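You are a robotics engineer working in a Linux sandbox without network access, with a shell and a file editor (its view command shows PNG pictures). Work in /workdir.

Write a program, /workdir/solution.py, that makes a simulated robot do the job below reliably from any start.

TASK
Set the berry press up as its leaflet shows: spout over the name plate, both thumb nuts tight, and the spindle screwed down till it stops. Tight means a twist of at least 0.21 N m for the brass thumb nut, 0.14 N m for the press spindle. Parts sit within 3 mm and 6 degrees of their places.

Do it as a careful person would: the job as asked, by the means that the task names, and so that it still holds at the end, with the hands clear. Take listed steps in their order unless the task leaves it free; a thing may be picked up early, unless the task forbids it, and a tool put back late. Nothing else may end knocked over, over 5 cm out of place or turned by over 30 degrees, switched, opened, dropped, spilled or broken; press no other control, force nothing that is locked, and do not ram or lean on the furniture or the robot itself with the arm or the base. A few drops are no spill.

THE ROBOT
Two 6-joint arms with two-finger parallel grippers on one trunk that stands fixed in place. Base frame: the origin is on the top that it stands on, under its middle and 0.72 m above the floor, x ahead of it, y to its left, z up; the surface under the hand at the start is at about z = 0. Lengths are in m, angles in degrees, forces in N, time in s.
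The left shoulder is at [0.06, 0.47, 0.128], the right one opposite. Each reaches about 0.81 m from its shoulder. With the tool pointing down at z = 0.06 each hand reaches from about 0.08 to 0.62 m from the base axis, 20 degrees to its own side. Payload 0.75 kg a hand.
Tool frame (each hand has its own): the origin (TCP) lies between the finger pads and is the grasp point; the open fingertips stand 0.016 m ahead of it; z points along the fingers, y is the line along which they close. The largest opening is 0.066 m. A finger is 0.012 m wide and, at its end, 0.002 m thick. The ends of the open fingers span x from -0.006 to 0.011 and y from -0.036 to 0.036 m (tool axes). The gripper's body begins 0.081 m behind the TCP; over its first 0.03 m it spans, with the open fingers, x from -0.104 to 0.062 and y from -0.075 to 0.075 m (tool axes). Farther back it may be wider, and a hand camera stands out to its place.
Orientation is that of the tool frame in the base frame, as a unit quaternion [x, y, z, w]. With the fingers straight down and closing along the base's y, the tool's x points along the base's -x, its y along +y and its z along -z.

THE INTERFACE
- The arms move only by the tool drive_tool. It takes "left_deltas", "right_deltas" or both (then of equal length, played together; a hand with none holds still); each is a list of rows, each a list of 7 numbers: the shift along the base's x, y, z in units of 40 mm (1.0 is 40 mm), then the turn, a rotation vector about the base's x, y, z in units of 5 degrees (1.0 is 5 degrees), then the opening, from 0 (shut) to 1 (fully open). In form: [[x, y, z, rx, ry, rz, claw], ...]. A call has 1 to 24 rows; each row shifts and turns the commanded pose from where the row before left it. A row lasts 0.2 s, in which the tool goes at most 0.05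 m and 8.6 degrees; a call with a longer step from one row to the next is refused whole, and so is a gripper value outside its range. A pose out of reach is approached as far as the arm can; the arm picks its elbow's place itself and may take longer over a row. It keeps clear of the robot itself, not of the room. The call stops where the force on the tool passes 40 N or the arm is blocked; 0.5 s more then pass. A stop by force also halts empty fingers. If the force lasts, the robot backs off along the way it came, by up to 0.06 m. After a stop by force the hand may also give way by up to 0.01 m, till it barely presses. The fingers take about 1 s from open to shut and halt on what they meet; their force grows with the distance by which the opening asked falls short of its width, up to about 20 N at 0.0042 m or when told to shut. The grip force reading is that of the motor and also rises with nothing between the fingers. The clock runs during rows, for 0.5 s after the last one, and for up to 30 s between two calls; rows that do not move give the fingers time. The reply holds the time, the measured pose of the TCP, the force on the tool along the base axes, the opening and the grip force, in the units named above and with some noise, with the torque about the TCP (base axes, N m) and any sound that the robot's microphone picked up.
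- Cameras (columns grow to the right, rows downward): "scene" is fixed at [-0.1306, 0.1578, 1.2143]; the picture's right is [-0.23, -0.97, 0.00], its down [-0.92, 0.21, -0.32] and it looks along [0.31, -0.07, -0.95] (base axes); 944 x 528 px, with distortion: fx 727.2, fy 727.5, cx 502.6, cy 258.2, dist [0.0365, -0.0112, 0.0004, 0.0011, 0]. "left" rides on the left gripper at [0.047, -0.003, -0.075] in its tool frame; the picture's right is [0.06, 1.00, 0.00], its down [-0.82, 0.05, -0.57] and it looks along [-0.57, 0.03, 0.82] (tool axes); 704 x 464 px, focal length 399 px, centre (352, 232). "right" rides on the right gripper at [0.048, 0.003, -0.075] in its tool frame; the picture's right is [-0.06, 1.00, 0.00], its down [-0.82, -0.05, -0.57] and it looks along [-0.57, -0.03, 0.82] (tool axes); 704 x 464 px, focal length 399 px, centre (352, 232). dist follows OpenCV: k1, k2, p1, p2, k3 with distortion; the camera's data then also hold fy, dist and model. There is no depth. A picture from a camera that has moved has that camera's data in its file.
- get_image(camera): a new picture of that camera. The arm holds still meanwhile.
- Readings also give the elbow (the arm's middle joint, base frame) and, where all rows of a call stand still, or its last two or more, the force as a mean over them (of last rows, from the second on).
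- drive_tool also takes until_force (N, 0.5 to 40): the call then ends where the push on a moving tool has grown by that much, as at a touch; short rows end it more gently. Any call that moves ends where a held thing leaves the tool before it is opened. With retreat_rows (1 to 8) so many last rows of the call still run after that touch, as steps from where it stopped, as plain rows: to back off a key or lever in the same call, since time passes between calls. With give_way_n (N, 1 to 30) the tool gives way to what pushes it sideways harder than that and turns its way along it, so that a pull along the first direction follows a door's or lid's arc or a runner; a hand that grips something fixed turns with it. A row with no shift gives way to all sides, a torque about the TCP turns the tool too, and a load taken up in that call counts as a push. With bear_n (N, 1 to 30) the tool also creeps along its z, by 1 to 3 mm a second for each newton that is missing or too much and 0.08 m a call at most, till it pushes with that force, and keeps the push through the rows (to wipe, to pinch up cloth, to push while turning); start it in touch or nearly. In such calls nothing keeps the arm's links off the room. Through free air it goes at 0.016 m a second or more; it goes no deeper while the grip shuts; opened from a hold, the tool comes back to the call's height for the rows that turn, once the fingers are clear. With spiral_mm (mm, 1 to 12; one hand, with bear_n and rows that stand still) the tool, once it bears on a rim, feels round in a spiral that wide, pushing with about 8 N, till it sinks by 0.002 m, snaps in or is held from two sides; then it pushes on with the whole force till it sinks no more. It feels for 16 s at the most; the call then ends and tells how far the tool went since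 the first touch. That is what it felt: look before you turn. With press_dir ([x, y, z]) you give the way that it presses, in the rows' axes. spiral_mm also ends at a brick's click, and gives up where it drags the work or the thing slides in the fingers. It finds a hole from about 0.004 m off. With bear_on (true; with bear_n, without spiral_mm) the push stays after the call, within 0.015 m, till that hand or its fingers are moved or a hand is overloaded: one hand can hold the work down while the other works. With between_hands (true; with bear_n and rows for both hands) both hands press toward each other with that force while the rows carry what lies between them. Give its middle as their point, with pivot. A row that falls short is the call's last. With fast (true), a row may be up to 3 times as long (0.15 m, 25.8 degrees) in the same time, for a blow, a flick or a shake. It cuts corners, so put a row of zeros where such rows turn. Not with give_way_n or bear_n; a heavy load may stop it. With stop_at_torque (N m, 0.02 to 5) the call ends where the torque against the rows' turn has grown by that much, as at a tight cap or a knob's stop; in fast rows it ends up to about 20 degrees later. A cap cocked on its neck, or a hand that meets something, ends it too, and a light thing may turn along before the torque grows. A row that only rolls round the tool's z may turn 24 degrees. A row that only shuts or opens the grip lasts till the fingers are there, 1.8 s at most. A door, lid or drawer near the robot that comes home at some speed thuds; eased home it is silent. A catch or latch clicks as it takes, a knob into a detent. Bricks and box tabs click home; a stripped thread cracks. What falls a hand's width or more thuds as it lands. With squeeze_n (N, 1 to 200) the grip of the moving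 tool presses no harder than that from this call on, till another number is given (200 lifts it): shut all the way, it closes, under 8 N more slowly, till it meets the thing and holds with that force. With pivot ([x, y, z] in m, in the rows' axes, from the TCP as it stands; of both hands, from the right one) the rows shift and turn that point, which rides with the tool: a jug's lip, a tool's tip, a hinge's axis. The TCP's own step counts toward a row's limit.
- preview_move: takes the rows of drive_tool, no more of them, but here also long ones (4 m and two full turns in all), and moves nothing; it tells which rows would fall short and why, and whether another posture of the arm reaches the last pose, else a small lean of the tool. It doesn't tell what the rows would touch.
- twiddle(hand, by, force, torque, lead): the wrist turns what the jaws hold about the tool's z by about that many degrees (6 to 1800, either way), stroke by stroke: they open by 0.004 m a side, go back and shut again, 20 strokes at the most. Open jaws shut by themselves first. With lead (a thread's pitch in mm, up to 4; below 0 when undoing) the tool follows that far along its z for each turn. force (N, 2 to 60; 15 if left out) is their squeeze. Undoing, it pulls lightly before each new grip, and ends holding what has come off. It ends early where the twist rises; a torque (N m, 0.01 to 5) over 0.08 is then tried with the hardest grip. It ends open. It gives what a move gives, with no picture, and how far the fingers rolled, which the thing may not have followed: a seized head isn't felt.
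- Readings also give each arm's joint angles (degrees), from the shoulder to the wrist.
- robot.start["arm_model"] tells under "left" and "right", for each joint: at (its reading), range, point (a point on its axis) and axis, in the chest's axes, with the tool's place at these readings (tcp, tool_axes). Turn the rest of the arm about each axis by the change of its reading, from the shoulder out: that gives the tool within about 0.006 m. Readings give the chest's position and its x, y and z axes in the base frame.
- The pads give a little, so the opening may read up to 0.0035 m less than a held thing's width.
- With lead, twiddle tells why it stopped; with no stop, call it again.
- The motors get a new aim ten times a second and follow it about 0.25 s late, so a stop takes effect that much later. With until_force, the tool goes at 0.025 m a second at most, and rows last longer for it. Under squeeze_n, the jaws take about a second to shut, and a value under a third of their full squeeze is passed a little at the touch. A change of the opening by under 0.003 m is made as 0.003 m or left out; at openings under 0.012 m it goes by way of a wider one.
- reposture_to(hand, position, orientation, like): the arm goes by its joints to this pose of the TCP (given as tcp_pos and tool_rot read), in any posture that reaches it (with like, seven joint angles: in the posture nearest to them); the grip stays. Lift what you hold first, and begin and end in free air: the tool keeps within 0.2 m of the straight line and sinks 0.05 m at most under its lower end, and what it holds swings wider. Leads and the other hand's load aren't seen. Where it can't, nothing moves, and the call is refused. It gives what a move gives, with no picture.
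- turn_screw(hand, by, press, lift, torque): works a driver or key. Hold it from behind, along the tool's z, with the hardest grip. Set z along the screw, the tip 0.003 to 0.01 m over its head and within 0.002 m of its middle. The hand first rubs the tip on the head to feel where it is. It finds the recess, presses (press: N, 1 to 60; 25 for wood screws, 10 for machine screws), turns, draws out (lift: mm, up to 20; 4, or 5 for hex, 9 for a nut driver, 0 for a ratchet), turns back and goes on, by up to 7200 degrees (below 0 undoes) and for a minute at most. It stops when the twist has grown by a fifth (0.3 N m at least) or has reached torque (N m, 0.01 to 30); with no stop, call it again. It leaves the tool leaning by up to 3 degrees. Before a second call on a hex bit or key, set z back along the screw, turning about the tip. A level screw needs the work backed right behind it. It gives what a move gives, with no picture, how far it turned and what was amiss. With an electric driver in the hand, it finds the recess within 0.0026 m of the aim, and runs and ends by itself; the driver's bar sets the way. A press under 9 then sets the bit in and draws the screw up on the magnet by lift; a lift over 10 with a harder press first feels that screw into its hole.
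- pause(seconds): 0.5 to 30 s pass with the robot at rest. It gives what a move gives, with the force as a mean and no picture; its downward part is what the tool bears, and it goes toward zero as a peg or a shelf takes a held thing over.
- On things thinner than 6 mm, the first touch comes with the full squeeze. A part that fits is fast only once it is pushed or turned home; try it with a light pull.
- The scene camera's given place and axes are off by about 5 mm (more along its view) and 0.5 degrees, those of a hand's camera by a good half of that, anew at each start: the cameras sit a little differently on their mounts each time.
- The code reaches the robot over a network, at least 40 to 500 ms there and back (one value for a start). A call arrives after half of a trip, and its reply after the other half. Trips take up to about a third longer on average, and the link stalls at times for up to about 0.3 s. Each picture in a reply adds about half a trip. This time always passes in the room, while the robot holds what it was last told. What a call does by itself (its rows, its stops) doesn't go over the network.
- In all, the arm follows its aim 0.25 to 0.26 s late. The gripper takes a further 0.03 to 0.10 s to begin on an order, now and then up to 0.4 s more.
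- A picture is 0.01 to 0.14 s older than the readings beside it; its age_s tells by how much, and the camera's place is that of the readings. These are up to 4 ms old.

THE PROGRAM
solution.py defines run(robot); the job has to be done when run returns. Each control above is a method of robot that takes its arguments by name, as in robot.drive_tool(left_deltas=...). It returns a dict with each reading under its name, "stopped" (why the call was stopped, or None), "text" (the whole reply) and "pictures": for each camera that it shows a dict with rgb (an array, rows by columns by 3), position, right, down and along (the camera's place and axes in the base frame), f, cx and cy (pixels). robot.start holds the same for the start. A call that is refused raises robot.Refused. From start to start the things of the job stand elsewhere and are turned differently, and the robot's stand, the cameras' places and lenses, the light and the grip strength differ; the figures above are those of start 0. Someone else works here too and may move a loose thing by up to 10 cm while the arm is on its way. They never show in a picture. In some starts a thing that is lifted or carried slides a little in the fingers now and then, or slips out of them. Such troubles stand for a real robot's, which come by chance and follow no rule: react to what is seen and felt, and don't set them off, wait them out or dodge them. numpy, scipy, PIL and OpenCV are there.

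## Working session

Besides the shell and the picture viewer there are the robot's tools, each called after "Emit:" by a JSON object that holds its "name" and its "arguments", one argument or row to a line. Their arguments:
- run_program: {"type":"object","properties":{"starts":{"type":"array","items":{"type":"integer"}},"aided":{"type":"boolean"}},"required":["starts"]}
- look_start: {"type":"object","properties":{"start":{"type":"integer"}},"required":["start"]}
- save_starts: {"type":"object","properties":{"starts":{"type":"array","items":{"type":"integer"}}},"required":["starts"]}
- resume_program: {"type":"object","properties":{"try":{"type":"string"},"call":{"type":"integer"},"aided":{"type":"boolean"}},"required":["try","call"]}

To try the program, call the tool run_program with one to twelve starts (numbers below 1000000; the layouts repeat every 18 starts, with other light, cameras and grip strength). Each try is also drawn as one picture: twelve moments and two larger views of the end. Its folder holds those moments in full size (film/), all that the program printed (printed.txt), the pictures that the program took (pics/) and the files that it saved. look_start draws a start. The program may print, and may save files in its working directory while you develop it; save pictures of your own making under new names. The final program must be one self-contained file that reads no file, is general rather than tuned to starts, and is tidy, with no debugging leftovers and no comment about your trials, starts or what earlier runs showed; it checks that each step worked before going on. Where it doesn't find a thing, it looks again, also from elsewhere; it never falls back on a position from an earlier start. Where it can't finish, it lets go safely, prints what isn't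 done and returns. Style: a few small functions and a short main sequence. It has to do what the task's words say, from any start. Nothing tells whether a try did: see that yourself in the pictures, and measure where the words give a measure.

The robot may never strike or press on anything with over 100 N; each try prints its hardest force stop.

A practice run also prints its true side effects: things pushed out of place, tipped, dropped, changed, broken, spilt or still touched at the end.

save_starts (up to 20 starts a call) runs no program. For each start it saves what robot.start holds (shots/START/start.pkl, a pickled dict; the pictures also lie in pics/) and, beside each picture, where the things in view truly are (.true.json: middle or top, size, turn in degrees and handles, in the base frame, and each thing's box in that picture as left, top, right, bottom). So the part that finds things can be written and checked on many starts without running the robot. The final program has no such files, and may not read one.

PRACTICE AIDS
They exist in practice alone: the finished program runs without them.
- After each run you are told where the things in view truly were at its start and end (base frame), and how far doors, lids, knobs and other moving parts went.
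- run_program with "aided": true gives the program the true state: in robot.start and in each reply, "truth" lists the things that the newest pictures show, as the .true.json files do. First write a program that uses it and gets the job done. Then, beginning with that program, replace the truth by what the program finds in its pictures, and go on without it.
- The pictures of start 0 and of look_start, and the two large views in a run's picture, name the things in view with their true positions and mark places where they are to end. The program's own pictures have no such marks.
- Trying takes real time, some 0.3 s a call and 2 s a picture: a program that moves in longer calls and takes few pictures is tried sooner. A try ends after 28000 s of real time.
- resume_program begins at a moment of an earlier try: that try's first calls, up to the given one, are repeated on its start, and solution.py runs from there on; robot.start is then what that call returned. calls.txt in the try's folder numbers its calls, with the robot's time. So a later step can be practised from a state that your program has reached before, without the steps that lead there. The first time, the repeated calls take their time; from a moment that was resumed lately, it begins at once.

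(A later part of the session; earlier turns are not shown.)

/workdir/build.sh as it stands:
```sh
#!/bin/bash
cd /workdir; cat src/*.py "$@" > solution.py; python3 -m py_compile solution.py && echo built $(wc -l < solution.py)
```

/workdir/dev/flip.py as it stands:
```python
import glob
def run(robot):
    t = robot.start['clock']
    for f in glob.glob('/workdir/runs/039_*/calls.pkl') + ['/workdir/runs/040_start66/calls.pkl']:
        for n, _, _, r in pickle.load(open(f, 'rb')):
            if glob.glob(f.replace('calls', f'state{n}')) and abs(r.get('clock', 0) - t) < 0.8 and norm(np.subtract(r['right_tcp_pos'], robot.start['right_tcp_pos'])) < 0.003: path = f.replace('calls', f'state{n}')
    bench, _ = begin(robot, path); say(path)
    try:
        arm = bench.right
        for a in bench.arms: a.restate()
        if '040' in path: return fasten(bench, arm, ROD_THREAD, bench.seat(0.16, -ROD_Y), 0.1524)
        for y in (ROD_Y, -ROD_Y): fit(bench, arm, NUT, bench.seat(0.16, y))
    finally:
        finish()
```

```bash
cd /workdir && cat src/a_geom.py src/b_arm.py src/f_plan.py
```

```text
"""Sets up the berry press: pan, drum, plate, block, columns, yoke, thumb nuts, spindle.

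The arms' readings are off by degrees, so both arms are first calibrated on pictures of the press
base. Each part is then found, picked, measured in the hand by both hand cameras, and lowered home.
Poses are 4 x 4 matrices; lengths are in m and angles in rad unless a name says otherwise.
"""
import contextlib
import copy
import itertools
from dataclasses import dataclass, replace
from typing import Callable

import cv2
import numpy as np
from numpy.linalg import inv, norm
from scipy.ndimage import gaussian_filter1d
from scipy.spatial.transform import Rotation

DEG = np.pi / 180


class Trouble(Exception):
    """A step that did not work."""


# ---------------------------------------------------------------- geometry

def frame(shift=(0, 0, 0), turn=(0, 0, 0)):
    pose = np.eye(4)
    pose[:3, :3] = cv2.Rodrigues(np.array(turn, float))[0]
    pose[:3, 3] = shift
    return pose


def spin(yaw):
    return frame(turn=(0, 0, yaw))


def twist(pose):
    return np.r_[pose[:3, 3], Rotation.from_matrix(pose[:3, :3]).as_rotvec()]


def carry(pose, points):
    return np.asarray(points) @ pose[:3, :3].T + pose[:3, 3]


def raised(pose, height):
    return frame((0, 0, height)) @ pose


def heading(pose):
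    """Turn about the vertical, read off the y axis, which a leaning tool keeps level."""
    return np.arctan2(-pose[0, 1], pose[1, 1])


def tilt(pose):
    return np.arccos(np.clip(pose[2, 2], -1, 1))


def wrap(angle, period=2 * np.pi):
    return (angle + period / 2) % period - period / 2


def tool(position, yaw, lean=0.0):
    """A tool pose with the fingers down, their tips swung ahead by lean."""
    return frame(position, (0, 0, yaw)) @ frame(turn=(0, np.pi - lean, 0))


def corners(*spans):
    return np.array(list(itertools.product(*spans)), float)


def circle(radius, count=24, first=0.0):
    angles = first + np.linspace(0, 2 * np.pi, count, endpoint=False)
    return np.c_[radius * np.cos(angles), radius * np.sin(angles)]


def oblong(half_x, half_y):
    return np.array([(1, -1), (1, 1), (-1, 1), (-1, -1)]) * (half_x, half_y)


def solve(residuals, start, spread, noise, rounds=4):
    """Robust least squares; spread is how far each unknown is expected to lie from zero."""
    x = np.array(start, float)
    for _ in range(rounds):
        r = residuals(x) / noise
        slope = np.array([(residuals(x + step) / noise - r) / 1e-3 for step in np.diag(spread) * 1e-3])
        weighted = slope / (1 + r ** 2)
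        x -= spread * np.linalg.solve(weighted @ slope.T + np.eye(len(x)), weighted @ r + x / spread)
    return x


# ---------------------------------------------------------------- arms

OPENING = 0.066
TIP = 0.016
JOINT_LOW = np.array([-170, -88, 12, -170, 10, -168]) * DEG
JOINT_HIGH = np.array([170, 78, 160, 170, 123, 168]) * DEG


def finger_hulls(width):
    """Convex pieces of both fingers at this opening, in the tool frame."""
    hulls = []
    for side in (-1, 1):
        y = side * (width / 2 + np.array([0, 0.003, 0.02, 0.045]))
        hulls.append(np.r_[corners((-0.007, 0.008), y[:2], [TIP + 0.001]), corners((-0.025, 0.025), y[[0, 2]], [-0.048])])
        hulls.append(corners((-0.028, 0.028), y[[0, 3]], (-0.045, -0.075)))
    return hulls


class Arm:
    """One arm, driven in true coordinates: its readings corrected for its stand and its joint offsets."""

    def __init__(self, robot, side):
        self.robot, self.side = robot, side
        self.inward = -1 if side == "left" else 1  # the way it turns toward the middle
        model = robot.start["arm_model"][side]
        shoulder, elbow, wrist = np.array(model["point"])[[1, 3, 5]]
        self.shoulder = shoulder + robot.start["chest position"]
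        self.links = norm([elbow - shoulder, wrist - elbow, model["tcp"] - wrist], axis=1)
        self.stand, self.offsets, self.mount = np.eye(4), np.zeros(6), np.eye(4)
        self.bias = np.zeros(6)  # what the joints were last found to sag beyond the rule
        self.claw, self.other = 1.0, None
        self.held = None  # the pose in the tool frame of the part that was gripped
        self.note(robot.start)
        self.command = self.reading
        self.lens = inv(self.reading) @ camera_pose(robot.start["pictures"][side])

    def forward(self, q):
        upper, fore, hand = self.links
        return (frame(self.shoulder, (0, 0, q[0])) @ frame(turn=(0, q[1], 0)) @ frame((0, 0, upper), (0, q[2], 0))
                @ frame((0, 0, fore), (0, 0, q[3])) @ frame(turn=(0, q[4], 0)) @ frame((0, 0, hand), (0, 0, q[5])))

    def joints(self, pose):
        upper, fore, hand = self.links
        wrist = pose[:3, 3] - hand * pose[:3, 2] - self.shoulder
        bend = np.arccos(np.clip((wrist @ wrist - upper ** 2 - fore ** 2) / (2 * upper * fore), -1, 1))
        swing = np.arctan2(wrist[1], wrist[0])
        rise = np.arctan2(norm(wrist[:2]), wrist[2]) - np.arctan2(fore * np.sin(bend), upper + fore * np.cos(bend))
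        rest = (spin(swing) @ frame(turn=(0, rise + bend, 0)))[:3, :3].T @ pose[:3, :3]
        return np.array([swing, rise, bend, np.arctan2(rest[1, 2], rest[0, 2]),
                         np.arccos(np.clip(rest[2, 2], -1, 1)), np.arctan2(rest[2, 1], -rest[2, 0])])

    def true(self, q):
        """The tool's true pose at these joint readings."""
        return self.stand @ self.forward(q + self.offsets)

    def aim(self, pose):
        """The joint readings at which the tool truly has this pose."""
        return self.joints(inv(self.stand) @ pose) - self.offsets

    def azimuth(self, point):
        return np.arctan2(point[1] - self.shoulder[1], point[0] - self.shoulder[0])

    def reachable(self, pose):
        """The pose, its fingertips swung away from the shoulder by as little as brings it within reach."""
        swing = self.azimuth(pose[:3, 3])
        for lean in np.arange(0, 45, 0.5) * DEG:
            leaned = frame(pose[:3, 3], (lean * np.sin(swing), -lean * np.cos(swing), 0)) @ frame(-pose[:3, 3]) @ pose
            q = self.aim(leaned)
            if q[2] > JOINT_LOW[2] + 4 * DEG and q[4] < JOINT_HIGH[4]:
                return leaned
        raise Trouble(f"the {self.side} arm does not reach that far")

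    @property
    def pose(self):
        return self.true(self.q)

    def note(self, reply):
        self.reply = reply
        self.reading = frame(reply[self.side + "_tcp_pos"], Rotation.from_quat(reply[self.side + "_tool_rot"]).as_rotvec())
        self.q = self.joints(self.reading)
        self.width = reply[self.side + "_width"]

    def path(self, start, goal, shares):
        """Poses on the straight line, turning the way round that the wrist allows."""
        yaws = [self.azimuth(p[:3, 3]) + wrap(heading(p) - self.azimuth(p[:3, 3])) for p in (start, goal)]
        first, last = spin(-yaws[0]) @ start, spin(-yaws[1]) @ goal
        swing = twist(last @ inv(first))[3:]
        poses = [spin(yaws[0] + s * (yaws[1] - yaws[0])) @ frame(turn=s * swing) @ first for s in shares]
        for s, pose in zip(shares, poses):
            pose[:3, 3] = start[:3, 3] + s * (goal[:3, 3] - start[:3, 3])
        return poses

    def row(self, shift=(0, 0, 0), turn=(0, 0, 0)):
        return [float(v) for v in (*np.divide(shift, 0.04), *np.divide(turn, 5 * DEG), self.claw)]

    def drive(self, rows, **options):
        """Plays the rows and keeps track of the commanded pose; tells why it was stopped, if it was."""
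        for first in range(0, len(rows), 24):
            self.note(self.robot.drive_tool(**{self.side + "_deltas": rows[first:first + 24]}, **options))
            if self.reply["stopped"]:
                for arm in (self, self.other):  # after a stop, both arms are told to rest where they are
                    arm.note(self.reply)
                    arm.bias = np.zeros(6)
                    arm.command = arm.sagless(arm.q)
                return self.reply["stopped"]
            for row in np.array(rows[first:first + 24]):
                place = self.command[:3, 3]
                self.command = frame(place + 0.04 * row[:3], 5 * DEG * row[3:6]) @ frame(-place) @ self.command
        return None

    def restate(self):
        """Gives the command anew as a whole pose, so that it is known exactly. For free air only."""
        self.bias = np.zeros(6)
        pose = self.sagless(self.q)
        with contextlib.suppress(self.robot.Refused):
            self.note(self.robot.reposture_to(hand=self.side, position=pose[:3, 3].tolist(), like=self.reply[self.side + "_joint angles"],
                                              orientation=Rotation.from_matrix(pose[:3, :3]).as_quat().tolist()))
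            self.command = pose

    def sag(self, q):
        return self.bias + (0, 2.6 * DEG * norm(self.forward(q)[:2, 3] - self.shoulder[:2]), 0, 0, 0, 0)

    def sagless(self, q):
        """The command under which the joints rest at q in the middle of their dead bands."""
        return self.forward(np.clip(q - self.sag(q), JOINT_LOW - 2 * DEG, JOINT_HIGH + 2 * DEG))

    @property
    def play(self):
        """How far each joint's command lies from the middle of its dead band."""
        return self.joints(self.command) + self.sag(self.q) - self.q

    def follow(self, route):
        """Moves the command through these joint angles."""
        rows = []
        for a, b in itertools.pairwise([self.command, *map(self.sagless, route)]):
            shift, turn = b[:3, 3] - a[:3, 3], twist(b @ inv(a))[3:]
            pieces = int(max(norm(shift) / 0.045, norm(turn) / (8 * DEG))) + 1
            rows += [self.row(shift / pieces, turn / pieces)] * pieces
        return self.drive(rows + [self.row()] * (len(rows) > 3))

    def step(self, goal):
        """One go at a pose; the command leads each moving joint by its dead band."""
        start, q = self.pose, self.q
        turn = sum(norm(twist(b @ inv(a))[3:]) for a, b in itertools.pairwise(self.path(start, goal, (0, 0.5, 1))))
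        count = int(max(norm(goal[:3, 3] - start[:3, 3]) / 0.028, turn / (4.5 * DEG))) + 1
        even = np.linspace(0, 1, count + 1)
        route = np.array([self.aim(p) for p in self.path(start, goal, even - 0.04 * np.sin(2 * np.pi * even))])
        band = np.array([0.14, 0.55 + norm(goal[:2, 3] - self.shoulder[:2]), 0.35, 0.15, 0.17, 0.12]) * DEG
        leads = [self.play]
        for change in np.diff(route, axis=0):
            way = np.sign(change) * (abs(change) * count > 0.05 * DEG)
            leads.append(np.where(way, way * np.clip(way * leads[-1], band, band + 0.6 * DEG), leads[-1]))
        stopped = self.follow([q + 0.2 * leads[0] + 0.8 * leads[1], *(route[1:] + leads[1:])])
        slid = ((self.q - q) * way > np.clip(0.5 * abs(route[-1] - q), 0.12 * DEG, 0.3 * DEG)) | (abs(self.q - q) > 2 * DEG)
        if not stopped:
            self.bias = self.bias + slid * (np.sign(leads[-1]) * band - self.play)
        return stopped

    def roll(self, angle, sink=0.0, pace=23 * DEG, **options):
        """Turns the wrist alone, clockwise as seen from behind, while the command sinks by so much."""
        count = int(abs(angle) / pace) + 1
        return self.drive([self.row((0, 0, -sink / count), self.command[:3, 2] * angle / count)] * count + [self.row()], **options)

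    def relax(self):
        self.follow([self.q])

    def miss(self, goal):
        return goal[:3, 3] - self.pose[:3, 3]

    def move(self, goal, within=0.012, tries=4):
        goal = self.reachable(goal)
        for _ in range(tries):
            if self.step(goal):
                raise Trouble(f"the {self.side} arm was stopped: {self.reply['stopped']}")
            if norm(self.miss(goal) * (1, 1, 0.6)) < within and norm(twist(goal @ inv(self.pose))[3:]) < within * 8:
                break

    def grip(self, width, **options):
        self.claw = min(width / OPENING, 1.0)
        self.drive([self.row()] * 3, **options)

    def camera(self, picture):
        """The true pose of the camera that took this picture."""
        return self.true(self.joints(camera_pose(picture) @ inv(self.lens))) @ self.lens @ self.mount

    def look(self):
        picture = self.robot.get_image(camera=self.side)["pictures"][self.side]
        view = View(picture, self.camera(picture))
        view.hide(carry(view.pose @ inv(self.lens @ self.mount), hull) for hull in finger_hulls(self.width))
        return view

    def facing(self, target, yaw, lean, distance):
        """The tool pose that puts the target between the fingers in the picture, so far from the camera."""
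        eye = tool((0, 0, 0), yaw, lean) @ self.lens
        return tool(target - eye[:3, 3] - distance * carry(eye, (0, -0.05, 1)) + distance * eye[:3, 3], yaw, lean)


# ---------------------------------------------------------------- planning
# Obstacles are posts: upright cylinders given as x, y, radius, top.

TRAVEL = 0.215  # an empty hand at this height passes over the press
CARRY = ROD_TOP + 0.025  # so does a part with its foot at this height
MAST, TABLE = (0, 0, 0.04, 1.2), (0, 0, 2, 0)


def posts_at(pose, posts):
    posts = np.array(posts, float)
    return np.c_[carry(pose, posts[:, :3] * (1, 1, 0))[:, :2], posts[:, 2], posts[:, 3] + pose[2, 3]]


def leaflet_posts(views):
    """Posts that rise steeply from the border of each large white area."""
    white = cv2.morphologyEx(np.uint8(likeness(views, 0, PAPER) > 0.5), cv2.MORPH_OPEN, np.ones((7, 7)))
    sheets = np.zeros_like(white)
    for contour in cv2.findContours(white, cv2.RETR_EXTERNAL, cv2.CHAIN_APPROX_SIMPLE)[0]:
        if cv2.contourArea(contour) * CELL ** 2 > 0.025:
            cv2.fillConvexPoly(sheets, cv2.convexHull(contour), 1)
    depth = cv2.distanceTransform(sheets, cv2.DIST_L2, 5)[::8, ::8] * CELL
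    near = (depth > 0) & (depth < 0.08)
    return np.c_[GRID[::8, ::8][near], np.full(near.sum(), 0.005), np.minimum(4.5 * depth[near], 0.27)]


def hand_balls(pose, width):
    """Balls that cover a hand at this pose: x, y, z, radius."""
    finger = np.array([(0.003, 0.001, 0.012, 0.005), (0.002, 0.002, 0, 0.007), (0.001, 0.004, -0.016, 0.011),
                       (0, 0.008, -0.036, 0.017), (0, 0.018, -0.062, 0.026)]) + (0, width / 2, 0, 0)
    side = np.r_[finger, [(0, 0.055, -0.098, 0.026)]]
    body = [(0.047, 0, -0.088, 0.03), (-0.05, 0, -0.115, 0.032), (-0.08, 0, -0.115, 0.028),
            (0, 0, -0.11, 0.035), (0, 0, -0.155, 0.04), (0, 0, -0.2, 0.045)]
    balls = np.r_[side, side * (1, -1, 1, 1), body]
    return np.c_[carry(pose, balls[:, :3]), balls[:, 3]]


def hands_apart(pose, other):
    """The gap between an open hand at this pose and the other arm's hand."""
    a, b = hand_balls(pose, OPENING)[:, None], hand_balls(other.pose, other.width)
    return (norm(a[..., :3] - b[:, :3], axis=-1) - a[..., 3] - b[:, 3]).min()


def gaps(balls, posts):
    """How far each ball is from the nearest post."""
    aside = norm(balls[:, None, :2] - posts[:, :2], axis=-1) - posts[:, 2]
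    above = balls[:, 2:3] - posts[:, 3]
    return np.where((aside > 0) & (above > 0), np.hypot(aside, above), np.maximum(aside, above)).min(1) - balls[:, 3]


def strain(arm, pose):
    """Grows steeply as the pose nears the limits of the arm's joints."""
    q = arm.joints(inv(arm.stand) @ pose)
    room = np.minimum(q - arm.offsets - JOINT_LOW, JOINT_HIGH - q + arm.offsets)
    return np.exp(-np.maximum(room, -0.3) / (4 * DEG)).sum() + 1e3 * norm(arm.stand @ arm.forward(q) - pose)


def risk(arm, pose, width, posts):
    """Grows steeply as hand or forearm near a post."""
    q = arm.aim(pose)
    elbow, wrist = carry(frame(arm.shoulder, (0, 0, q[0])) @ frame(turn=(0, q[1], 0)), (0, 0, arm.links[0])), carry(pose, (0, 0, -0.2))
    forearm = np.c_[np.linspace(wrist, elbow, 7)[1:], np.full(6, 0.035)]
    return np.exp(-np.maximum(gaps(np.r_[hand_balls(pose, width), forearm], posts), -0.03) / 0.006).sum()


def best_turn(arm, part, pose, grip, width, posts):
    """Among the turns that leave the part looking the same, the one best to reach: its cost and the part's pose."""
    options = []
    for yaw in np.arange(0, 2 * np.pi - 1e-6, part.period):
        hand = pose @ spin(yaw) @ grip
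        cost = strain(arm, hand) + strain(arm, raised(hand, max(CARRY - pose[2, 3], 0.01)))
        cost += 0.03 * wrap(heading(hand) - arm.azimuth(hand[:3, 3])) ** 2
        options.append((cost + (risk(arm, hand, width, posts) if cost < 20 else 1e3), pose @ spin(yaw)))
    return min(options, key=lambda option: option[0])


def free_spot(arm, posts):
    """A level frame just over the table, with room for the hand to lean far over both ways along its x."""
    spots = [frame((*arm.shoulder[:2], 0.011), (0, 0, arm.inward * swing * DEG)) @ frame((reach, 0, 0), (0, 0, yaw * DEG))
             for swing in range(40, 91, 10) for reach in (0.24, 0.29, 0.34) for yaw in (-110, -90, -70, -50, 50, 70, 90, 110)]
    leans = np.array([pinch((0, 0, 0), lean) for lean in (-43, 43)])
    return min(spots, key=lambda spot: sum(strain(arm, hand) + risk(arm, hand, OPENING, posts) for hand in spot @ leans))


def plan(arm, part, pose, seat, posts):
    """The grip that suits both places best, with the part's pose and its seat turned to go with it."""
    options = []
    for rank, grip in enumerate(part.grips):
        (picking, at), (placing, home) = (best_turn(arm, part, p, grip, part.width + 0.016, posts) for p in (pose, seat))
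        options.append((picking + placing + 0.6 * rank / len(part.grips), grip, at, home))
    return min(options, key=lambda option: option[0])
```

```bash
cd /workdir && cat src/d_parts.py src/e_find.py; cat dev/dev.py dev/full.py
```

```text
# ---------------------------------------------------------------- the kit
# Each part's frame stands at the middle of its foot. The base's x points away from the name plate.

BASE_OUTLINE = np.array([(0.075, -0.109), (0.075, 0.109), (-0.03, 0.109), (-0.075, 0.05), (-0.075, -0.05), (-0.03, -0.109)])
BASE_TOP, ROD_TOP, ROD_Y, ROD_RADIUS = 0.0215, 0.168, 0.088, 0.0039


def rod_edges(eye):
    return np.vstack([edges for rod in ((0, ROD_Y), (0, -ROD_Y)) for edges in (
        flanks(ROD_RADIUS, ROD_TOP - 0.014, ROD_TOP - 0.003, eye, 6, GREY, rod),
        arc(0.003, ROD_TOP, 4, GREY, bearing(eye, rod) + np.pi, 0.5, rod))])


def slab_edges(eye):
    outline = prism(BASE_OUTLINE, 0, BASE_TOP, eye, 0.007, GREEN)
    name_plate = (outline[:, 0] < -0.074) & (outline[:, 2] == 0)
    return outline[~name_plate]


def base_edges(eye):
    return np.r_[slab_edges(eye), near_arc(0.0716, 0.028, eye, 16, LIGHT), rod_edges(eye)]


def pan_edges(eye):
    root, mouth = np.array([(-0.074, 0, 0.0177), (-0.096, 0, 0.0177)])
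    side = np.cross(mouth - root, eye - root)
    side *= 0.0054 / norm(side)
    spout = np.r_[line(root + side, mouth + side, 12, WHITE), line(mouth - side, root - side, 12, WHITE)]
    lugs = [line(*carry(lug, [(0.054, side * 0.006, 0.0093), (0.0578, side * 0.006, 0.0135)][::-side]), 3, np.multiply(1.5, LIGHT))
            for lug in map(spin, np.arange(30, 360, 60) * DEG) if lug[:2, 0] @ eye[:2] < 0.6 * eye[2] for side in (-1, 1)]
    return np.vstack([arc(0.0669, 0.027, 48, WHITE), near_arc(0.0617, 0.0024, eye, 20, WHITE, 0.9), spout, *lugs])


def drum_edges(eye):
    edges = [near_arc(0.0525, z, eye, 12, np.multiply(side, GREY), 1.0) for z, side in ((0.0673, -1), (0.0593, 1), (0.0145, -1))]
    for slat in map(spin, np.arange(16) * 22.5 * DEG):
        ahead = slat[:2, 0] @ (eye[:2] - 0.05 * slat[:2, 0]) / norm(eye - (0, 0, 0.05))
        edges.append(line(*carry(slat, [(0.0449, -0.006, 0.075), (0.0449, 0.006, 0.075)]), 2, DARK))
        for side in (-1, 1):
            edges.append(line(*carry(slat, [(0.046, side * 0.0078, 0.075), (0.05, side * 0.0078, 0.075)][::-side]), 1, LIGHT))
            if ahead > 0.4:
                edges.append(line(*carry(slat, [(0.051, side * 0.0078, 0.025), (0.051, side * 0.0078, 0.056)][::side]), 3, LIGHT))
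    return np.vstack(edges)


def plate_edges(eye):
    disc = np.r_[far_arc(0.0434, 0.0102, eye, 30, BROWN), near_arc(0.0434, 0, eye, 20), near_arc(0.0434, 0.0102, eye, 16, LIGHT, 1.0)]
    knob = np.r_[near_arc(0.0109, 0.0102, eye, 6, DARK, 1.0), flanks(0.0109, 0.013, 0.03, eye, 5),
                 near_arc(0.009, 0.0342, eye, 16, np.multiply(1.5, LIGHT), 1.6), far_arc(0.009, 0.0342, eye, 6, ANY, 0.9)]
    return np.r_[disc, knob]


def block_edges(eye):
    steel, wood = oblong(0.014, 0.014), oblong(0.021, 0.021)
    return np.r_[prism(steel, 0.04, 0.04, eye, 0.003, GREY), prism(wood, 0, 0.0392, eye, 0.005, inner=True)]


def column_edges(eye):
    return np.r_[flanks(0.0098, 0.004, 0.108, eye, 18), near_arc(0.0098, 0.0003, eye, 10, ANY, 1.1),
                 arc(0.0044, 0.112, 14 * (eye[2] > 0.14), DARK), far_arc(0.0095, 0.112, eye, 8 * (eye[2] > 0.12), ANY, 1.2)]


def yoke_edges(eye):
    holes = [arc(0.0046, 0.016, 12, DARK, centre=(0, y)) for y in (-ROD_Y, ROD_Y)]
    return np.vstack([prism(oblong(0.015, 0.104), 0, 0.016, eye, 0.007, RED, inner=True), *holes])


def nut_edges(eye):
    face = prism(circle(0.0144, 12, 15 * DEG), 0.015, 0.015, eye, 0.0027, DARK)
    return np.r_[prism(circle(0.015, 12, 15 * DEG), 0.0054, 0.0142, eye, 0.0027), arc(0.0043, 0.015, 16),
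                 face[face[:, :2] @ eye[:2] > 0.004 * norm(eye[:2])]]


def boss_edges(eye):
    """What shows on top of a nut only if it lies upside down."""
    return arc(0.0075, 0.015, 24)


def spindle_edges(eye):
    steep = eye[2] > 0.08 + 0.8 * norm(eye[:2])
    knob = np.vstack([near_arc(0.0239, 0.0705, eye, 20, DARK, 1.1), far_arc(0.0239, 0.0825, eye, 20 * steep, DARK, 1.1),
                      *(arc(0.0239, 0.0825, 7 * steep, DARK, bearing(eye) + side, 0.35) for side in (-1.6, 1.6))])
    outward = knob[:, :2] / norm(knob[:, :2], axis=1, keepdims=True)
    lobe = 8 * np.arctan2(outward[:, 1:], outward[:, :1])
    knob[:, :2] += 0.0015 * np.cos(lobe) * outward
    knob[:, 3:5] -= 0.5 * np.sin(lobe) * outward
    return knob if steep else np.r_[knob, flanks(0.0247, 0.072, 0.081, eye, 6, DARK), flanks(0.0067, 0.006, 0.058, eye, 24)]


# A tint gives the ranges of red over green, blue over green, and green, as logarithms relative to the wood.
ALL = (-9, 9)
BASE_GREEN, HOLDER_BLUE = ((-9, -0.35), (-9, 0.48), ALL), ((-9, -0.24), (0.42, 9), (-1.2, 0))
PAPER = ((-0.35, 0), (0.22, 0.7), (-0.4, 9))


PAD = np.array([0.003, 0, 0.005])  # the middle of the fingers' hold, in the tool frame


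def pinch(point, lean_deg, yaw=0.0, roll=0.0):
    return frame(point, (0, 0, yaw)) @ frame(turn=(roll, 0, 0)) @ tool((0, 0, 0), 0, lean_deg * DEG) @ frame(-PAD)


def wall_grips(radius, z, slope, angles_deg):
    return [spin(angle * DEG) @ pinch((radius, 0, z), lean, side * np.pi / 2, side * slope)
            for lean in (15, 25, 5, 35) for angle in angles_deg for side in (-1, 1)]


@dataclass(eq=False)
class Part:
    name: str
    edges: Callable
    tint: tuple
    face: np.ndarray  # the outline of the patch that has this tint
    face_z: float
    period: float  # it looks the same when turned by this
    posts: list  # upright cylinders that cover it: x, y, radius, top
    grips: list  # tool poses in its frame, the preferred ones first
    width: float  # between the fingers
    entry: float  # how far above its seat it meets what guides it
    keyed: bool = False  # whether its turn matters
    roomy: bool = False  # whether its seat leaves it play
    rest: float = 0.0  # the height of its foot as it is laid out
    clear: float = 0.5  # the evidence from which on it counts as seen

    @property
    def yaws(self):
        """The turns among which its own is sought."""
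        return [0] if self.period == ROUND else np.arange(0, self.period, min(self.period / 5, 5 * DEG))


ROUND = 15 * DEG
PAN = Part("pan", pan_edges, PAPER, circle(0.063), 0.02, 360 * DEG, [(0, 0, 0.067, 0.027), (-0.085, 0, 0.015, 0.02)],
           wall_grips(0.0642, 0.022, 12 * DEG, [a + b for a in range(-120, 121, 60) for b in (-11, 0, 11)]), 0.004, 0.008, keyed=True, clear=0.65)
DRUM = Part("drum", drum_edges, ((0.7, 9), ALL, (-9, -1.3)), circle(0.04), 0.055, 22.5 * DEG,
            [(x, y, 0.007, 0.075) for x, y in circle(0.048)], wall_grips(0.048, 0.066, 0, [0]), 0.007, 0.026, roomy=True)
PLATE = Part("plate", plate_edges, ((0.13, 0.7), (-0.5, 0.2), (-1.3, 0.3)), circle(0.042), 0.01, ROUND,
             [(0, 0, 0.044, 0.01), (0, 0, 0.011, 0.036)], [pinch((0, 0, 0.027), lean) for lean in (15, 25, 5, 35)], 0.022, 0.027)
BLOCK = Part("block", block_edges, ((-0.45, -0.03), (0.2, 0.9), ALL), circle(0.012), 0.04, 90 * DEG, [(0, 0, 0.028, 0.04)],
             [pinch((0, 0, 0.028), lean) for lean in (15, 25, 5, 35)], 0.042, 0.027, keyed=True, roomy=True, clear=0.58)
COLUMN = Part("column", column_edges, ((0.05, 0.9), ALL, ALL), circle(0.009), 0.112, ROUND, [(0, 0, 0.01, 0.112)],
              [pinch((0, 0, 0.095), lean) for lean in (25, 35, 45)], 0.02, 0.1465, rest=0.026, clear=0.68)
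YOKE = Part("yoke", yoke_edges, ((0.55, 9), ALL, ALL), oblong(0.015, 0.104), 0.016, 180 * DEG,
            [(0, y, 0.02, 0.02) for y in np.linspace(-0.09, 0.09, 7)],
            [pinch((0, 0, 0.0165), lean, np.pi / 2) for lean in (10, 20, 30)], 0.03, 0.0345, keyed=True, clear=0.6)
NUT = Part("nut", nut_edges, ((-0.1, 0.7), (-9, -0.3), ALL), circle(0.013), 0.013, 30 * DEG, [(0, 0, 0.015, 0.015)],
           [pinch((-0.005 * np.sin(lean * DEG), 0, 0.017), lean) for lean in (0, 10, 20, 30)], 0.029, 0.008, clear=0.64)
UPTURNED_NUT = replace(NUT, grips=[pinch((0.003, 0, 0.0205), -43)])
NUT_ON_RIM = replace(NUT, grips=[pinch((-0.003, 0, 0.016), 47)])
SPINDLE = Part("spindle", spindle_edges, ((-0.45, 0.1), (0.1, 0.9), (-9, -0.5)), circle(0.023), 0.082, 45 * DEG,
               [(0, 0, 0.026, 0.086)], [pinch((0, 0, 0.076), lean, 22.5 * DEG) for lean in (0, 8, 16, 24)], 0.047, 0.008, rest=0.003, clear=0.57)


@dataclass
class Thread:
    part: Part
    grip: np.ndarray  # upright, with the wrist's axis near the part's
    pitch: float
    tight: float  # the twist to be read at the wrist, in N m: what counts as tight and a margin


ROD_THREAD = Thread(NUT, pinch((-0.001, 0, 0.017), 0), 0.00125, 0.21 + 0.03)
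YOKE_THREAD = Thread(SPINDLE, pinch((-0.002, 0, 0.075), 0, 22.5 * DEG), 0.006, 0.14 + 0.08)
BASE_POSTS = [(0, 0, 0.072, 0.028)] + [(x, y, 0.004, 0.022) for x, y in prism(BASE_OUTLINE, 0, 0, (0, 0), 0.008)[:, :2]]
ROD_POSTS = [(0, ROD_Y, 0.005, ROD_TOP), (0, -ROD_Y, 0.005, ROD_TOP)]
HOLDER_POSTS = [(0, y, 0.04, 0.026) for y in np.linspace(-0.08, 0.08, 5)] + [(0, y, 0.005, 0.046) for y in (-0.075, -0.015, 0.015, 0.075)]


# ---------------------------------------------------------------- finding things

CAMERA_SPREAD = [0.001] * 3 + [0.25 * DEG] * 3
CELL = 0.002
GRID = np.stack(np.meshgrid(np.arange(-0.12, 0.66, CELL), np.arange(-0.7, 0.7, CELL), indexing="ij"), -1)


def likeness(views, z, tint):
    """How much each cell of the plane at height z looks like the tint, as the mean over the views that show it."""
    plane = np.dstack([GRID, np.full(GRID.shape[:2], z)])
    red, green, blue = np.log([view.sample(view.project(plane)) for view in views]).transpose(3, 0, 1, 2)
    alike = 1
    for value, (low, high) in zip((red - green, blue - green, green), tint):
        alike = alike * np.clip(0.5 + np.minimum(value - low, high - value) / 0.12, 0, 1)
    return np.nansum(alike, axis=0) / np.maximum(np.isfinite(alike).sum(0), 1)


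def stamp(outline, yaw, half):
    cells = carry(spin(yaw), np.c_[outline, 0 * outline[:, 0]])[:, 1::-1] / CELL + half
    return cv2.fillPoly(np.zeros((2 * half + 1,) * 2, np.float32), [(cells * 16).round().astype(np.int32)], 1, shift=4)


def patches(alike, outline, yaws=(0,), count=1, zone=True):
    """The poses within the zone at which a patch of this outline stands out most, each with its score."""
    scores = []
    for yaw in yaws:
        inside = stamp(outline, yaw, int(norm(outline, axis=1).max() / CELL) + 8)
        border = cv2.dilate(inside, np.ones((11, 11))) - cv2.dilate(inside, np.ones((3, 3)))
        scores.append(cv2.filter2D(np.float32(alike), -1, inside / inside.sum() - border / border.sum()))
    best, turn = np.max(scores, axis=0) * zone, np.argmax(scores, axis=0)
    found = []
    for _ in range(count):
        cell = np.unravel_index(best.argmax(), best.shape)
        found.append((frame((*GRID[cell], 0), (0, 0, yaws[turn[cell]])), best[cell]))
        best[norm(GRID - GRID[cell], axis=-1) < 0.015 + abs(outline).max()] = -1
    return found


def evidence(edges, views, pose, reach=0.0):
    """How clearly the edges in sight show at this pose, from 0 to 1."""
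    seen = [np.full(12, 0.015)]
    for view in views:
        eye = carry(inv(pose), view.pose[:3, 3])
        strength = contrast(view, pose, edges(eye), max(1, round(reach * view.picture["f"] / norm(eye))))[3]
        seen.append(strength[np.isfinite(strength).all(1)].max(1))
    return np.clip(np.concatenate(seen) / 0.035, 0, 1).mean()


def refine(edges, views, pose, about, spread, reach=0.005, base=None):
    """Fits a pose to its edges; spread is how far it may shift and turn in the frame about.

    Given the base's pose, the cameras are corrected too, so that the part is measured against the base.
    """
    def unpack(x):
        cameras = [view.pose @ frame(c[:3], c[3:]) for view, c in zip(views, np.resize(x[6:], (len(views), 6)))]
        at = about @ frame(x[:3], x[3:6]) @ inv(about) @ pose
        return ([(view, camera, edges, at) for view, camera in zip(views, cameras)]
                + [(view, camera, base_edges, base) for view, camera in zip(behind, cameras)])

    def residuals(x):
        return np.concatenate([misfit(view, at, found, camera) for (view, camera, _, at), found in zip(unpack(x), matches)])

    behind = [copy.copy(view).hide([carry(pose, edges(carry(inv(pose), view.pose[:3, 3]))[:, :3])])
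              for view in views if base is not None]
    spread = np.r_[spread, np.tile(CAMERA_SPREAD, len(behind))]
    x = np.zeros(len(spread))
    for share in (1, 0.6, 0.35, 0.2):
        matches = []
        for view, camera, model, at in unpack(x):
            eye = carry(inv(at), camera[:3, 3])
            matches.append(match(view, view.pose @ inv(camera) @ at, model(eye), max(2.5, share * reach * view.picture["f"] / norm(eye))))
        x = solve(residuals, x, spread, noise=0.6 + 2.5 * share, rounds=2)
    for view, camera, _, at in unpack(x)[:len(views)]:
        view.pose = camera
    return at


def locate(edges, views, guesses, spread, about=None):
    """Refines the first guess and the most promising others; gives the best pose and its evidence."""
    guesses = guesses[:1] + sorted(guesses[1:], key=lambda pose: -evidence(edges, views, pose, 0.002))[:4]
    poses = [refine(edges, views, pose, pose if about is None else about, np.array(spread)) for pose in guesses]
    return max(((pose, evidence(edges, views, pose)) for pose in poses), key=lambda found: found[1] + 0.02 * (found[0] is poses[0]))


def around(pose, reach, step, yaws=(0,)):
    shifts = sorted(np.arange(-reach, reach + step / 2, step), key=abs)
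    return [frame((x, y, 0)) @ pose @ spin(yaw) for x in shifts for y in shifts for yaw in sorted(yaws, key=abs)]


def standing(part, views, pose, reach=0.004):
    """Fits a part that stands upright about here, turned any way."""
    spread = (0.01, 0.01, 0.0012, 0.002, 0.002, 0.1)
    pose, _ = locate(part.edges, views, around(pose, reach, 0.003), spread)
    return locate(part.edges, views, around(pose, 0, 1, part.yaws), spread)


def search(part, views, zone):
    """The poses in the zone at which such a part seems to stand, with their merit by edges and tint, the best first."""
    found = []
    alike = likeness(views, part.rest + part.face_z, part.tint)
    for pose, score in patches(alike, part.face, part.yaws if part is YOKE else (0,), 6, zone):
        if score > 0.2:
            pose = raised(pose, part.rest)
            pose, clear = standing(part, sorted(views, key=lambda view: -evidence(part.edges, [view], pose, 0.004))[:3], pose)
            found.append((pose, clear + 0.5 * (score - 0.65)))
    return sorted(found, key=lambda entry: -entry[1])


def rough_base(view, yaws):
    return patches(likeness([view], 0.018, BASE_GREEN), BASE_OUTLINE, yaws)[0]


def fingertip_edges():
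    """The outline of the open fingertips in the tool frame."""
    edges = []
    for side in (-1, 1):
        far, near, back = (np.array([x, side * y, TIP]) for x, y in ((-0.0012, 0.033), (0.0087, 0.033), (0.0087, 0.035)))
        for ends in ((far + np.outer((0.015, 0.002), (-0.165, 0, -1))), far + np.outer((0.15, 0.85), near - far),
                     back + np.outer((0.002, 0.015), (0.266, side * 0.2, -1))):
            edges.append(line(*ends[::-side], 6, DARK))
    return np.vstack(edges)


def finger_view(views):
    """The median of a hand's pictures, in which the room is washed out and the dark fingers stay."""
    view = View(dict(views[0].picture, rgb=np.median([v.picture["rgb"] for v in views], axis=0)))
    view.rgb = np.clip(view.rgb.mean(-1, keepdims=True), 0.35, 0.5).repeat(3, axis=-1)
    return view


def agreement(edges, views, pose):
    """The share of the edges in sight that are found within a pixel of their places."""
    matches = [match(view, pose, edges(carry(inv(pose), view.pose[:3, 3])), 2.5) for view in views]
    close = sum((abs(misfit(view, pose, found)) < 1).sum() for view, found in zip(views, matches))
    return close / max(sum(found[3] for found in matches), 1)


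def calibrate(arms, views, base):
    """Fits the joint offsets and the camera mounts to pictures of the base and the fingertips.

    Gives the base's pose, or None if the pictures do not agree.
    """
    per_arm = np.r_[np.array([1, 1, 1, 3, 3, 4]) * DEG, [0.003] * 3, [0.3 * DEG] * 3, 0.002, 0.002, 0.003, [0.35 * DEG] * 2]
    spread = np.r_[0.05, 0.05, 0.2, per_arm, per_arm]
    albums = [[view for taker, view in views if taker is arm] for arm in arms]
    fingers = [finger_view(album) for album in albums]

    def adopt(x):
        for arm, view, own in zip(arms, fingers, x[3:].reshape(2, -1)):
            arm.offsets, arm.mount = own[:6].copy(), frame(own[6:9], own[9:12])
            arm.stand = frame(arm.shoulder + own[12:15], (*own[15:], 0)) @ frame(-arm.shoulder)
            view.pose = arm.lens @ arm.mount
        for arm, view in views:
            view.pose = arm.camera(view.picture)
        return base @ frame((x[0], x[1], 0), (0, 0, x[2]))

    def residuals(x):
        pose = adopt(x)
        return np.concatenate([misfit(view, pose, found) for (_, view), found in zip(views, matches)]
                              + [misfit(view, np.eye(4), found) for view, found in zip(fingers, tips)])

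    x = np.zeros(len(spread))
    adopt(x)
    seen_at = [rough_base(view, heading(base) + np.arange(-16, 17, 2) * DEG)[0] for _, view in views]
    for reach, edges in zip((16, 12, 6, 8, 5, 3, 2.5), [slab_edges] * 3 + [base_edges] * 4):
        matches = [match(view, pose, edges(carry(inv(pose), view.pose[:3, 3])), reach)
                   for (_, view), pose in zip(views, seen_at)]
        tips = [match(view, np.eye(4), fingertip_edges(), 2.5 * reach) for view in fingers]
        x = solve(residuals, x, spread, noise=reach / 4, rounds=8 if reach > 12 else 3)
        seen_at = [adopt(x)] * len(views)
    if all(agreement(slab_edges, album, seen_at[0]) + agreement(rod_edges, album, seen_at[0]) > 0.9 for album in albums):
        return seen_at[0]
    adopt(0 * x)
    return None



# ------------------------------------------------ dev harness
import pickle, sys, time
np.set_printoptions(precision=1, suppress=True, linewidth=200)
LOG = []; CALLS = []
OUT = open('dev.txt', 'w')
class Spy:
    def __init__(self, robot, n=0):
        self.robot, self.start, self.n, self.clock, self.truth = robot, robot.start, n, 0, None
    def __getattr__(self, name):
        f = getattr(self.robot, name)
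        if not callable(f) or name == 'Refused': return f
        def call(**kw):
            self.n += 1
            r = f(**kw); self.clock = r.get('clock', self.clock)
            CALLS.append((self.n, name, kw, {k: v for k, v in r.items() if k != 'pictures'}))
            if 'truth' in r: self.truth = r['truth']
            if r.get('stopped'): say('STOP', name, r['stopped'][:110])
            if 'heard' in r['text'] or 'sound' in r['text']: say('SOUND', [l for l in r['text'].splitlines() if 'heard' in l or 'sound' in l])
            return r
        return call
SPY = [None]
_print = print
def say(*a):
    _print(f'[{SPY[0].n} {SPY[0].clock:.0f}s]', *a, file=OUT, flush=True)
def print(*a):
    say('PRINT', *a); _print(*a)
def mm(pose):
    t = twist(pose); return np.r_[t[:3] * 1e3, t[3:] / DEG]
def spy_on(name, show):
    f = globals()[name]
    def g(*a, **k):
        r = f(*a, **k); show(r, *a, **k); return r
    globals()[name] = g
def keep(tag, part, views, pose, **kw):
    LOG.append(dict(tag=tag, n=SPY[0].n, part=part, pose=pose, views=[(v.picture, v.pose.copy(), np.packbits(np.isnan(v.rgb[..., 0]))) for v in views], **kw))
NAMES = {p.edges: p.name for p in (PAN, DRUM, PLATE, BLOCK, COLUMN, YOKE, NUT, SPINDLE)}
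PARTS = {p.name: p for p in (PAN, DRUM, PLATE, BLOCK, COLUMN, YOKE, NUT, SPINDLE)}
def _refine(r, edges, views, pose, about, spread, reach=0.005, base=None):
    if base is not None: keep('gauge', NAMES.get(edges), views, r, base=base, about=about)
spy_on('refine', _refine)
def _locate(r, edges, views, guesses, spread, about=None):
    if spread is UPRIGHT or spread is ON_THREAD: keep('pre', NAMES[edges], views, r[0]); say('pre-grasp', mm(inv(guesses[0]) @ r[0]), round(r[1], 2))
spy_on('locate', _locate)
spy_on('calibrate', lambda r, arms, *a: say('calib', None if r is None else mm(r), [a.offsets / DEG for a in arms]))
def _search(r, part, views, zone):
    if not LOG or LOG[-1]['tag'] != 'survey' or LOG[-1]['n'] != SPY[0].n: keep('survey', part.name, views, np.eye(4), found={})
    LOG[-1]['found'][part.name] = r
spy_on('search', _search)
spy_on('survey', lambda r, *a: say('survey', *[f"{k}:" + ','.join('(%.0f %.0f %.2f)' % (*q[:2, 3] * 1e3, c) for q, c in v[:3]) for k, v in LOG[-1]['found'].items()]))
def _standing(r, part, views, pose, reach=0.004):
    if reach == 0.006: keep('close', part.name, views, r[0]); say('close', mm(inv(pose) @ r[0]), round(r[1], 2))
spy_on('standing', _standing)
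spy_on('plan', lambda r, arm, part, *a: say('plan', part.name, round(r[0], 2), 'tilt', round(180 - tilt(r[1]) / DEG), 'yaws', round(heading(r[2] @ r[1]) / DEG), round(heading(r[3] @ r[1]) / DEG)))
spy_on('gauge', lambda r, bench, arm, part, guesses, *a: say('gauge', part.name, 'moved', mm(inv(guesses[0]) @ r[0]), 'at', mm(inv(bench.base) @ r[0]), round(r[1], 2)))
def checkpoint(bench, **extra):
    state = dict(base=bench.base, placed=[(p.name, q) for p, q in bench.placed], loose=[[p.name for p in bench.loose[a]] for a in bench.arms],
                 arms=[{k: v for k, v in a.__dict__.items() if k not in ('robot', 'other')} for a in bench.arms], n=SPY[0].n, extra=extra)
    pickle.dump(state, open(f'state{SPY[0].n}.pkl', 'wb'))
def begin(robot, path=None):
    if path is None:
        SPY[0] = Spy(robot); return Bench(SPY[0]), {}
    state = pickle.load(open(path, 'rb')); SPY[0] = Spy(robot, state['n'])
    bench = Bench.__new__(Bench); bench.robot = SPY[0]; bench.untightened = [NUT, NUT, SPINDLE]
    bench.left, bench.right = bench.arms = Arm.__new__(Arm), Arm.__new__(Arm)
    bench.left.other, bench.right.other = bench.right, bench.left
    for a, d in zip(bench.arms, state['arms']):
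        d.pop('play', 0); a.__dict__.update(d); a.robot = SPY[0]
        if 'command' not in d: a.bias = np.zeros(6); a.restate()
    bench.base = state['base']; bench.placed = [(PARTS[n], q) for n, q in state['placed']]
    bench.loose = {a: [PARTS[n] for n in l] for a, l in zip(bench.arms, state['loose'])}
    return bench, state['extra']
def finish():
    def pack(p): return dict(p, rgb=cv2.imencode('.png', p['rgb'])[1]) if p['rgb'].ndim == 3 else p
    for k in range(0, len(LOG), 16):
        pickle.dump([dict(e, views=[(pack(p), a, m) for p, a, m in e['views']]) for e in LOG[k:k + 16]], open(f'log{k // 16:02d}.pkl', 'wb'))
    pickle.dump(CALLS, open('calls.pkl', 'wb'))
def _lower(arm, part, seat, lower=lower):
    trace = []; step = arm.step
    def traced(*a, **k):
        r = step(*a, **k); trace.append('(%.1f %.1f %.1f)' % tuple(offset(arm, seat) * 1e3)); return r
    arm.step = traced
    try: return lower(arm, part, seat)
    finally:
        del arm.step; say('lower', ' '.join(trace))
lower = _lower
spy_on('pick', lambda r, arm, *a: say('gripped', arm.width))
def truth(name=''):
    return [(t['centre'], t['yaw'], t['tilt']) for t in SPY[0].truth or [] if name in t['name'] and norm(np.subtract(t['centre'][:2], (.24, -.01))) < .15]
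spy_on('fit', lambda r, bench, arm, part, *a: (say('PLACED', part.name, mm(inv(bench.base) @ r), truth(part.name)), checkpoint(bench)))
spy_on('stand_on_rim', lambda r, *a: say('RIM', mm(r)))
spy_on('tighten', lambda r, arm: say('tighten', r, [c[3][arm.side + '_moment'][2] for c in CALLS[-20:] if len(c[2].get(arm.side + '_deltas', ())) == 4], 'grip', arm.reply[arm.side + '_gripper_force']))
spy_on('regrip', lambda r, arm, part, goal: OUT.write('  regrip %s %.1f' % (arm.miss(goal) * 1e3, arm.width * 1e3)))
spy_on('fasten', lambda r, bench, arm, thread, *a: (say('SCREWED', truth(thread.part.name)), checkpoint(bench)))
spy_on('find_base', lambda r, bench: checkpoint(bench))
def _turn(arm, thread, pose, last_z, f=turn_home):
    n = len(CALLS)
    try: return f(arm, thread, pose, last_z)
    finally:
        R = [c[3] for c in CALLS[n:] if arm.side + '_width' in c[3]]
        say('TURNED', round(sum(b[arm.side + '_joint angles'][6] - a[arm.side + '_joint angles'][6] for a, b in zip(R, R[1:]) if min(a[arm.side + '_gripper_force'], b[arm.side + '_gripper_force']) > 15)))
turn_home = _turn
_run = run
def run(robot):
    SPY[0] = Spy(robot)
    try: _run(SPY[0]); say('END')
    finally: finish()
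```

```bash
cd /workdir && ./build.sh dev/dev.py dev/flip.py
```

```text
built 1368
```

Emit:
{"name": "resume_program", "arguments": {
  "try": "039_start1",
  "call": 319,
  "aided": true
}}

```text
start 1: the program crashed; ended at 1123 s after 281 calls; force stops 1, the hardest at 40 N; side effects: none; picture: runs/046_start1/film.png
truly, at the start (base frame, m): juice pan middle [0.144, 0.212, 0.013], turned -98.0 degrees; slatted press drum middle [0.252, 0.371, 0.038], turned -83.0 degrees; pressing plate middle [0.357, 0.347, 0.018], turned -117.0 degrees; pressure block middle [0.385, 0.245, 0.02], turned -47.0 degrees; red yoke middle [0.182, -0.282, 0.012], turned -66.0 degrees; oak column middle [0.406, -0.228, 0.082], turned -91.0 degrees; oak column middle [0.404, -0.288, 0.082], turned -91.0 degrees; press spindle middle [0.403, -0.373, 0.047], turned -91.0 degrees; brass thumb nut middle [0.393, -0.126, 0.008], turned -78.0 degrees; brass thumb nut middle [0.309, -0.164, 0.008], turned -92.0 degrees; spindle holder middle [0.404, -0.303, 0.023], turned -91.0 degrees; carousel leaflet middle [0.586, -0.371, 0.133], turned 97.0 degrees
truly, at the end (base frame, m): juice pan middle [0.144, 0.212, 0.013], turned -98.0 degrees; slatted press drum middle [0.232, 0.474, 0.038], turned -93.0 degrees; pressing plate middle [0.358, 0.349, 0.018], turned -119.0 degrees; pressure block middle [0.385, 0.261, 0.021], turned -84.0 degrees; red yoke middle [0.182, -0.282, 0.012], turned -66.0 degrees; oak column middle [0.405, -0.23, 0.082], turned -91.0 degrees; oak column middle [0.404, -0.29, 0.082], turned -90.0 degrees; press spindle middle [0.401, -0.374, 0.047], turned -93.0 degrees; brass thumb nut middle [0.256, 0.101, 0.169], turned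 49.0 degrees; brass thumb nut middle [0.433, -0.161, 0.008], turned -70.0 degrees; spindle holder middle [0.403, -0.305, 0.023], turned -91.0 degrees; carousel leaflet middle [0.586, -0.371, 0.133], turned 97.0 degrees; sheep turntable middle [0.737, -0.131, 0.084], turned 97.0 degrees; green cross middle [0.756, -0.29, 0.006], turned 142.0 degrees
Trying again: the right arm was stopped: stopped in row 2 (right hand): the force on the tool passed its limit at 40 N (the readings are from after the stop); the commanded pose is now the measured one.
Trying again: the nut is not between the fingers.
Trying again: the nut is not between the fingers.
Trying again: the nut is not between the fingers.
Trying again: the nut is not between the fingers.
Trying again: the nut is not between the fingers.
Trying again: the nut is not between the fingers.
Traceback (most recent call last):
  File "solution.py", line 1366, in run
    for y in (ROD_Y, -ROD_Y): fit(bench, arm, NUT, bench.seat(0.16, y))
                              ~~~^^^^^^^^^^^^^^^^^^^^^^^^^^^^^^^^^^^^^^
  File "solution.py", line 1296, in g
    r = f(*a, **k); show(r, *a, **k); return r
  File "solution.py", line 1165, in fit
    raise Trouble(f"the {part.name} could not be set")
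<run_path>.Trouble: the nut could not be set
```

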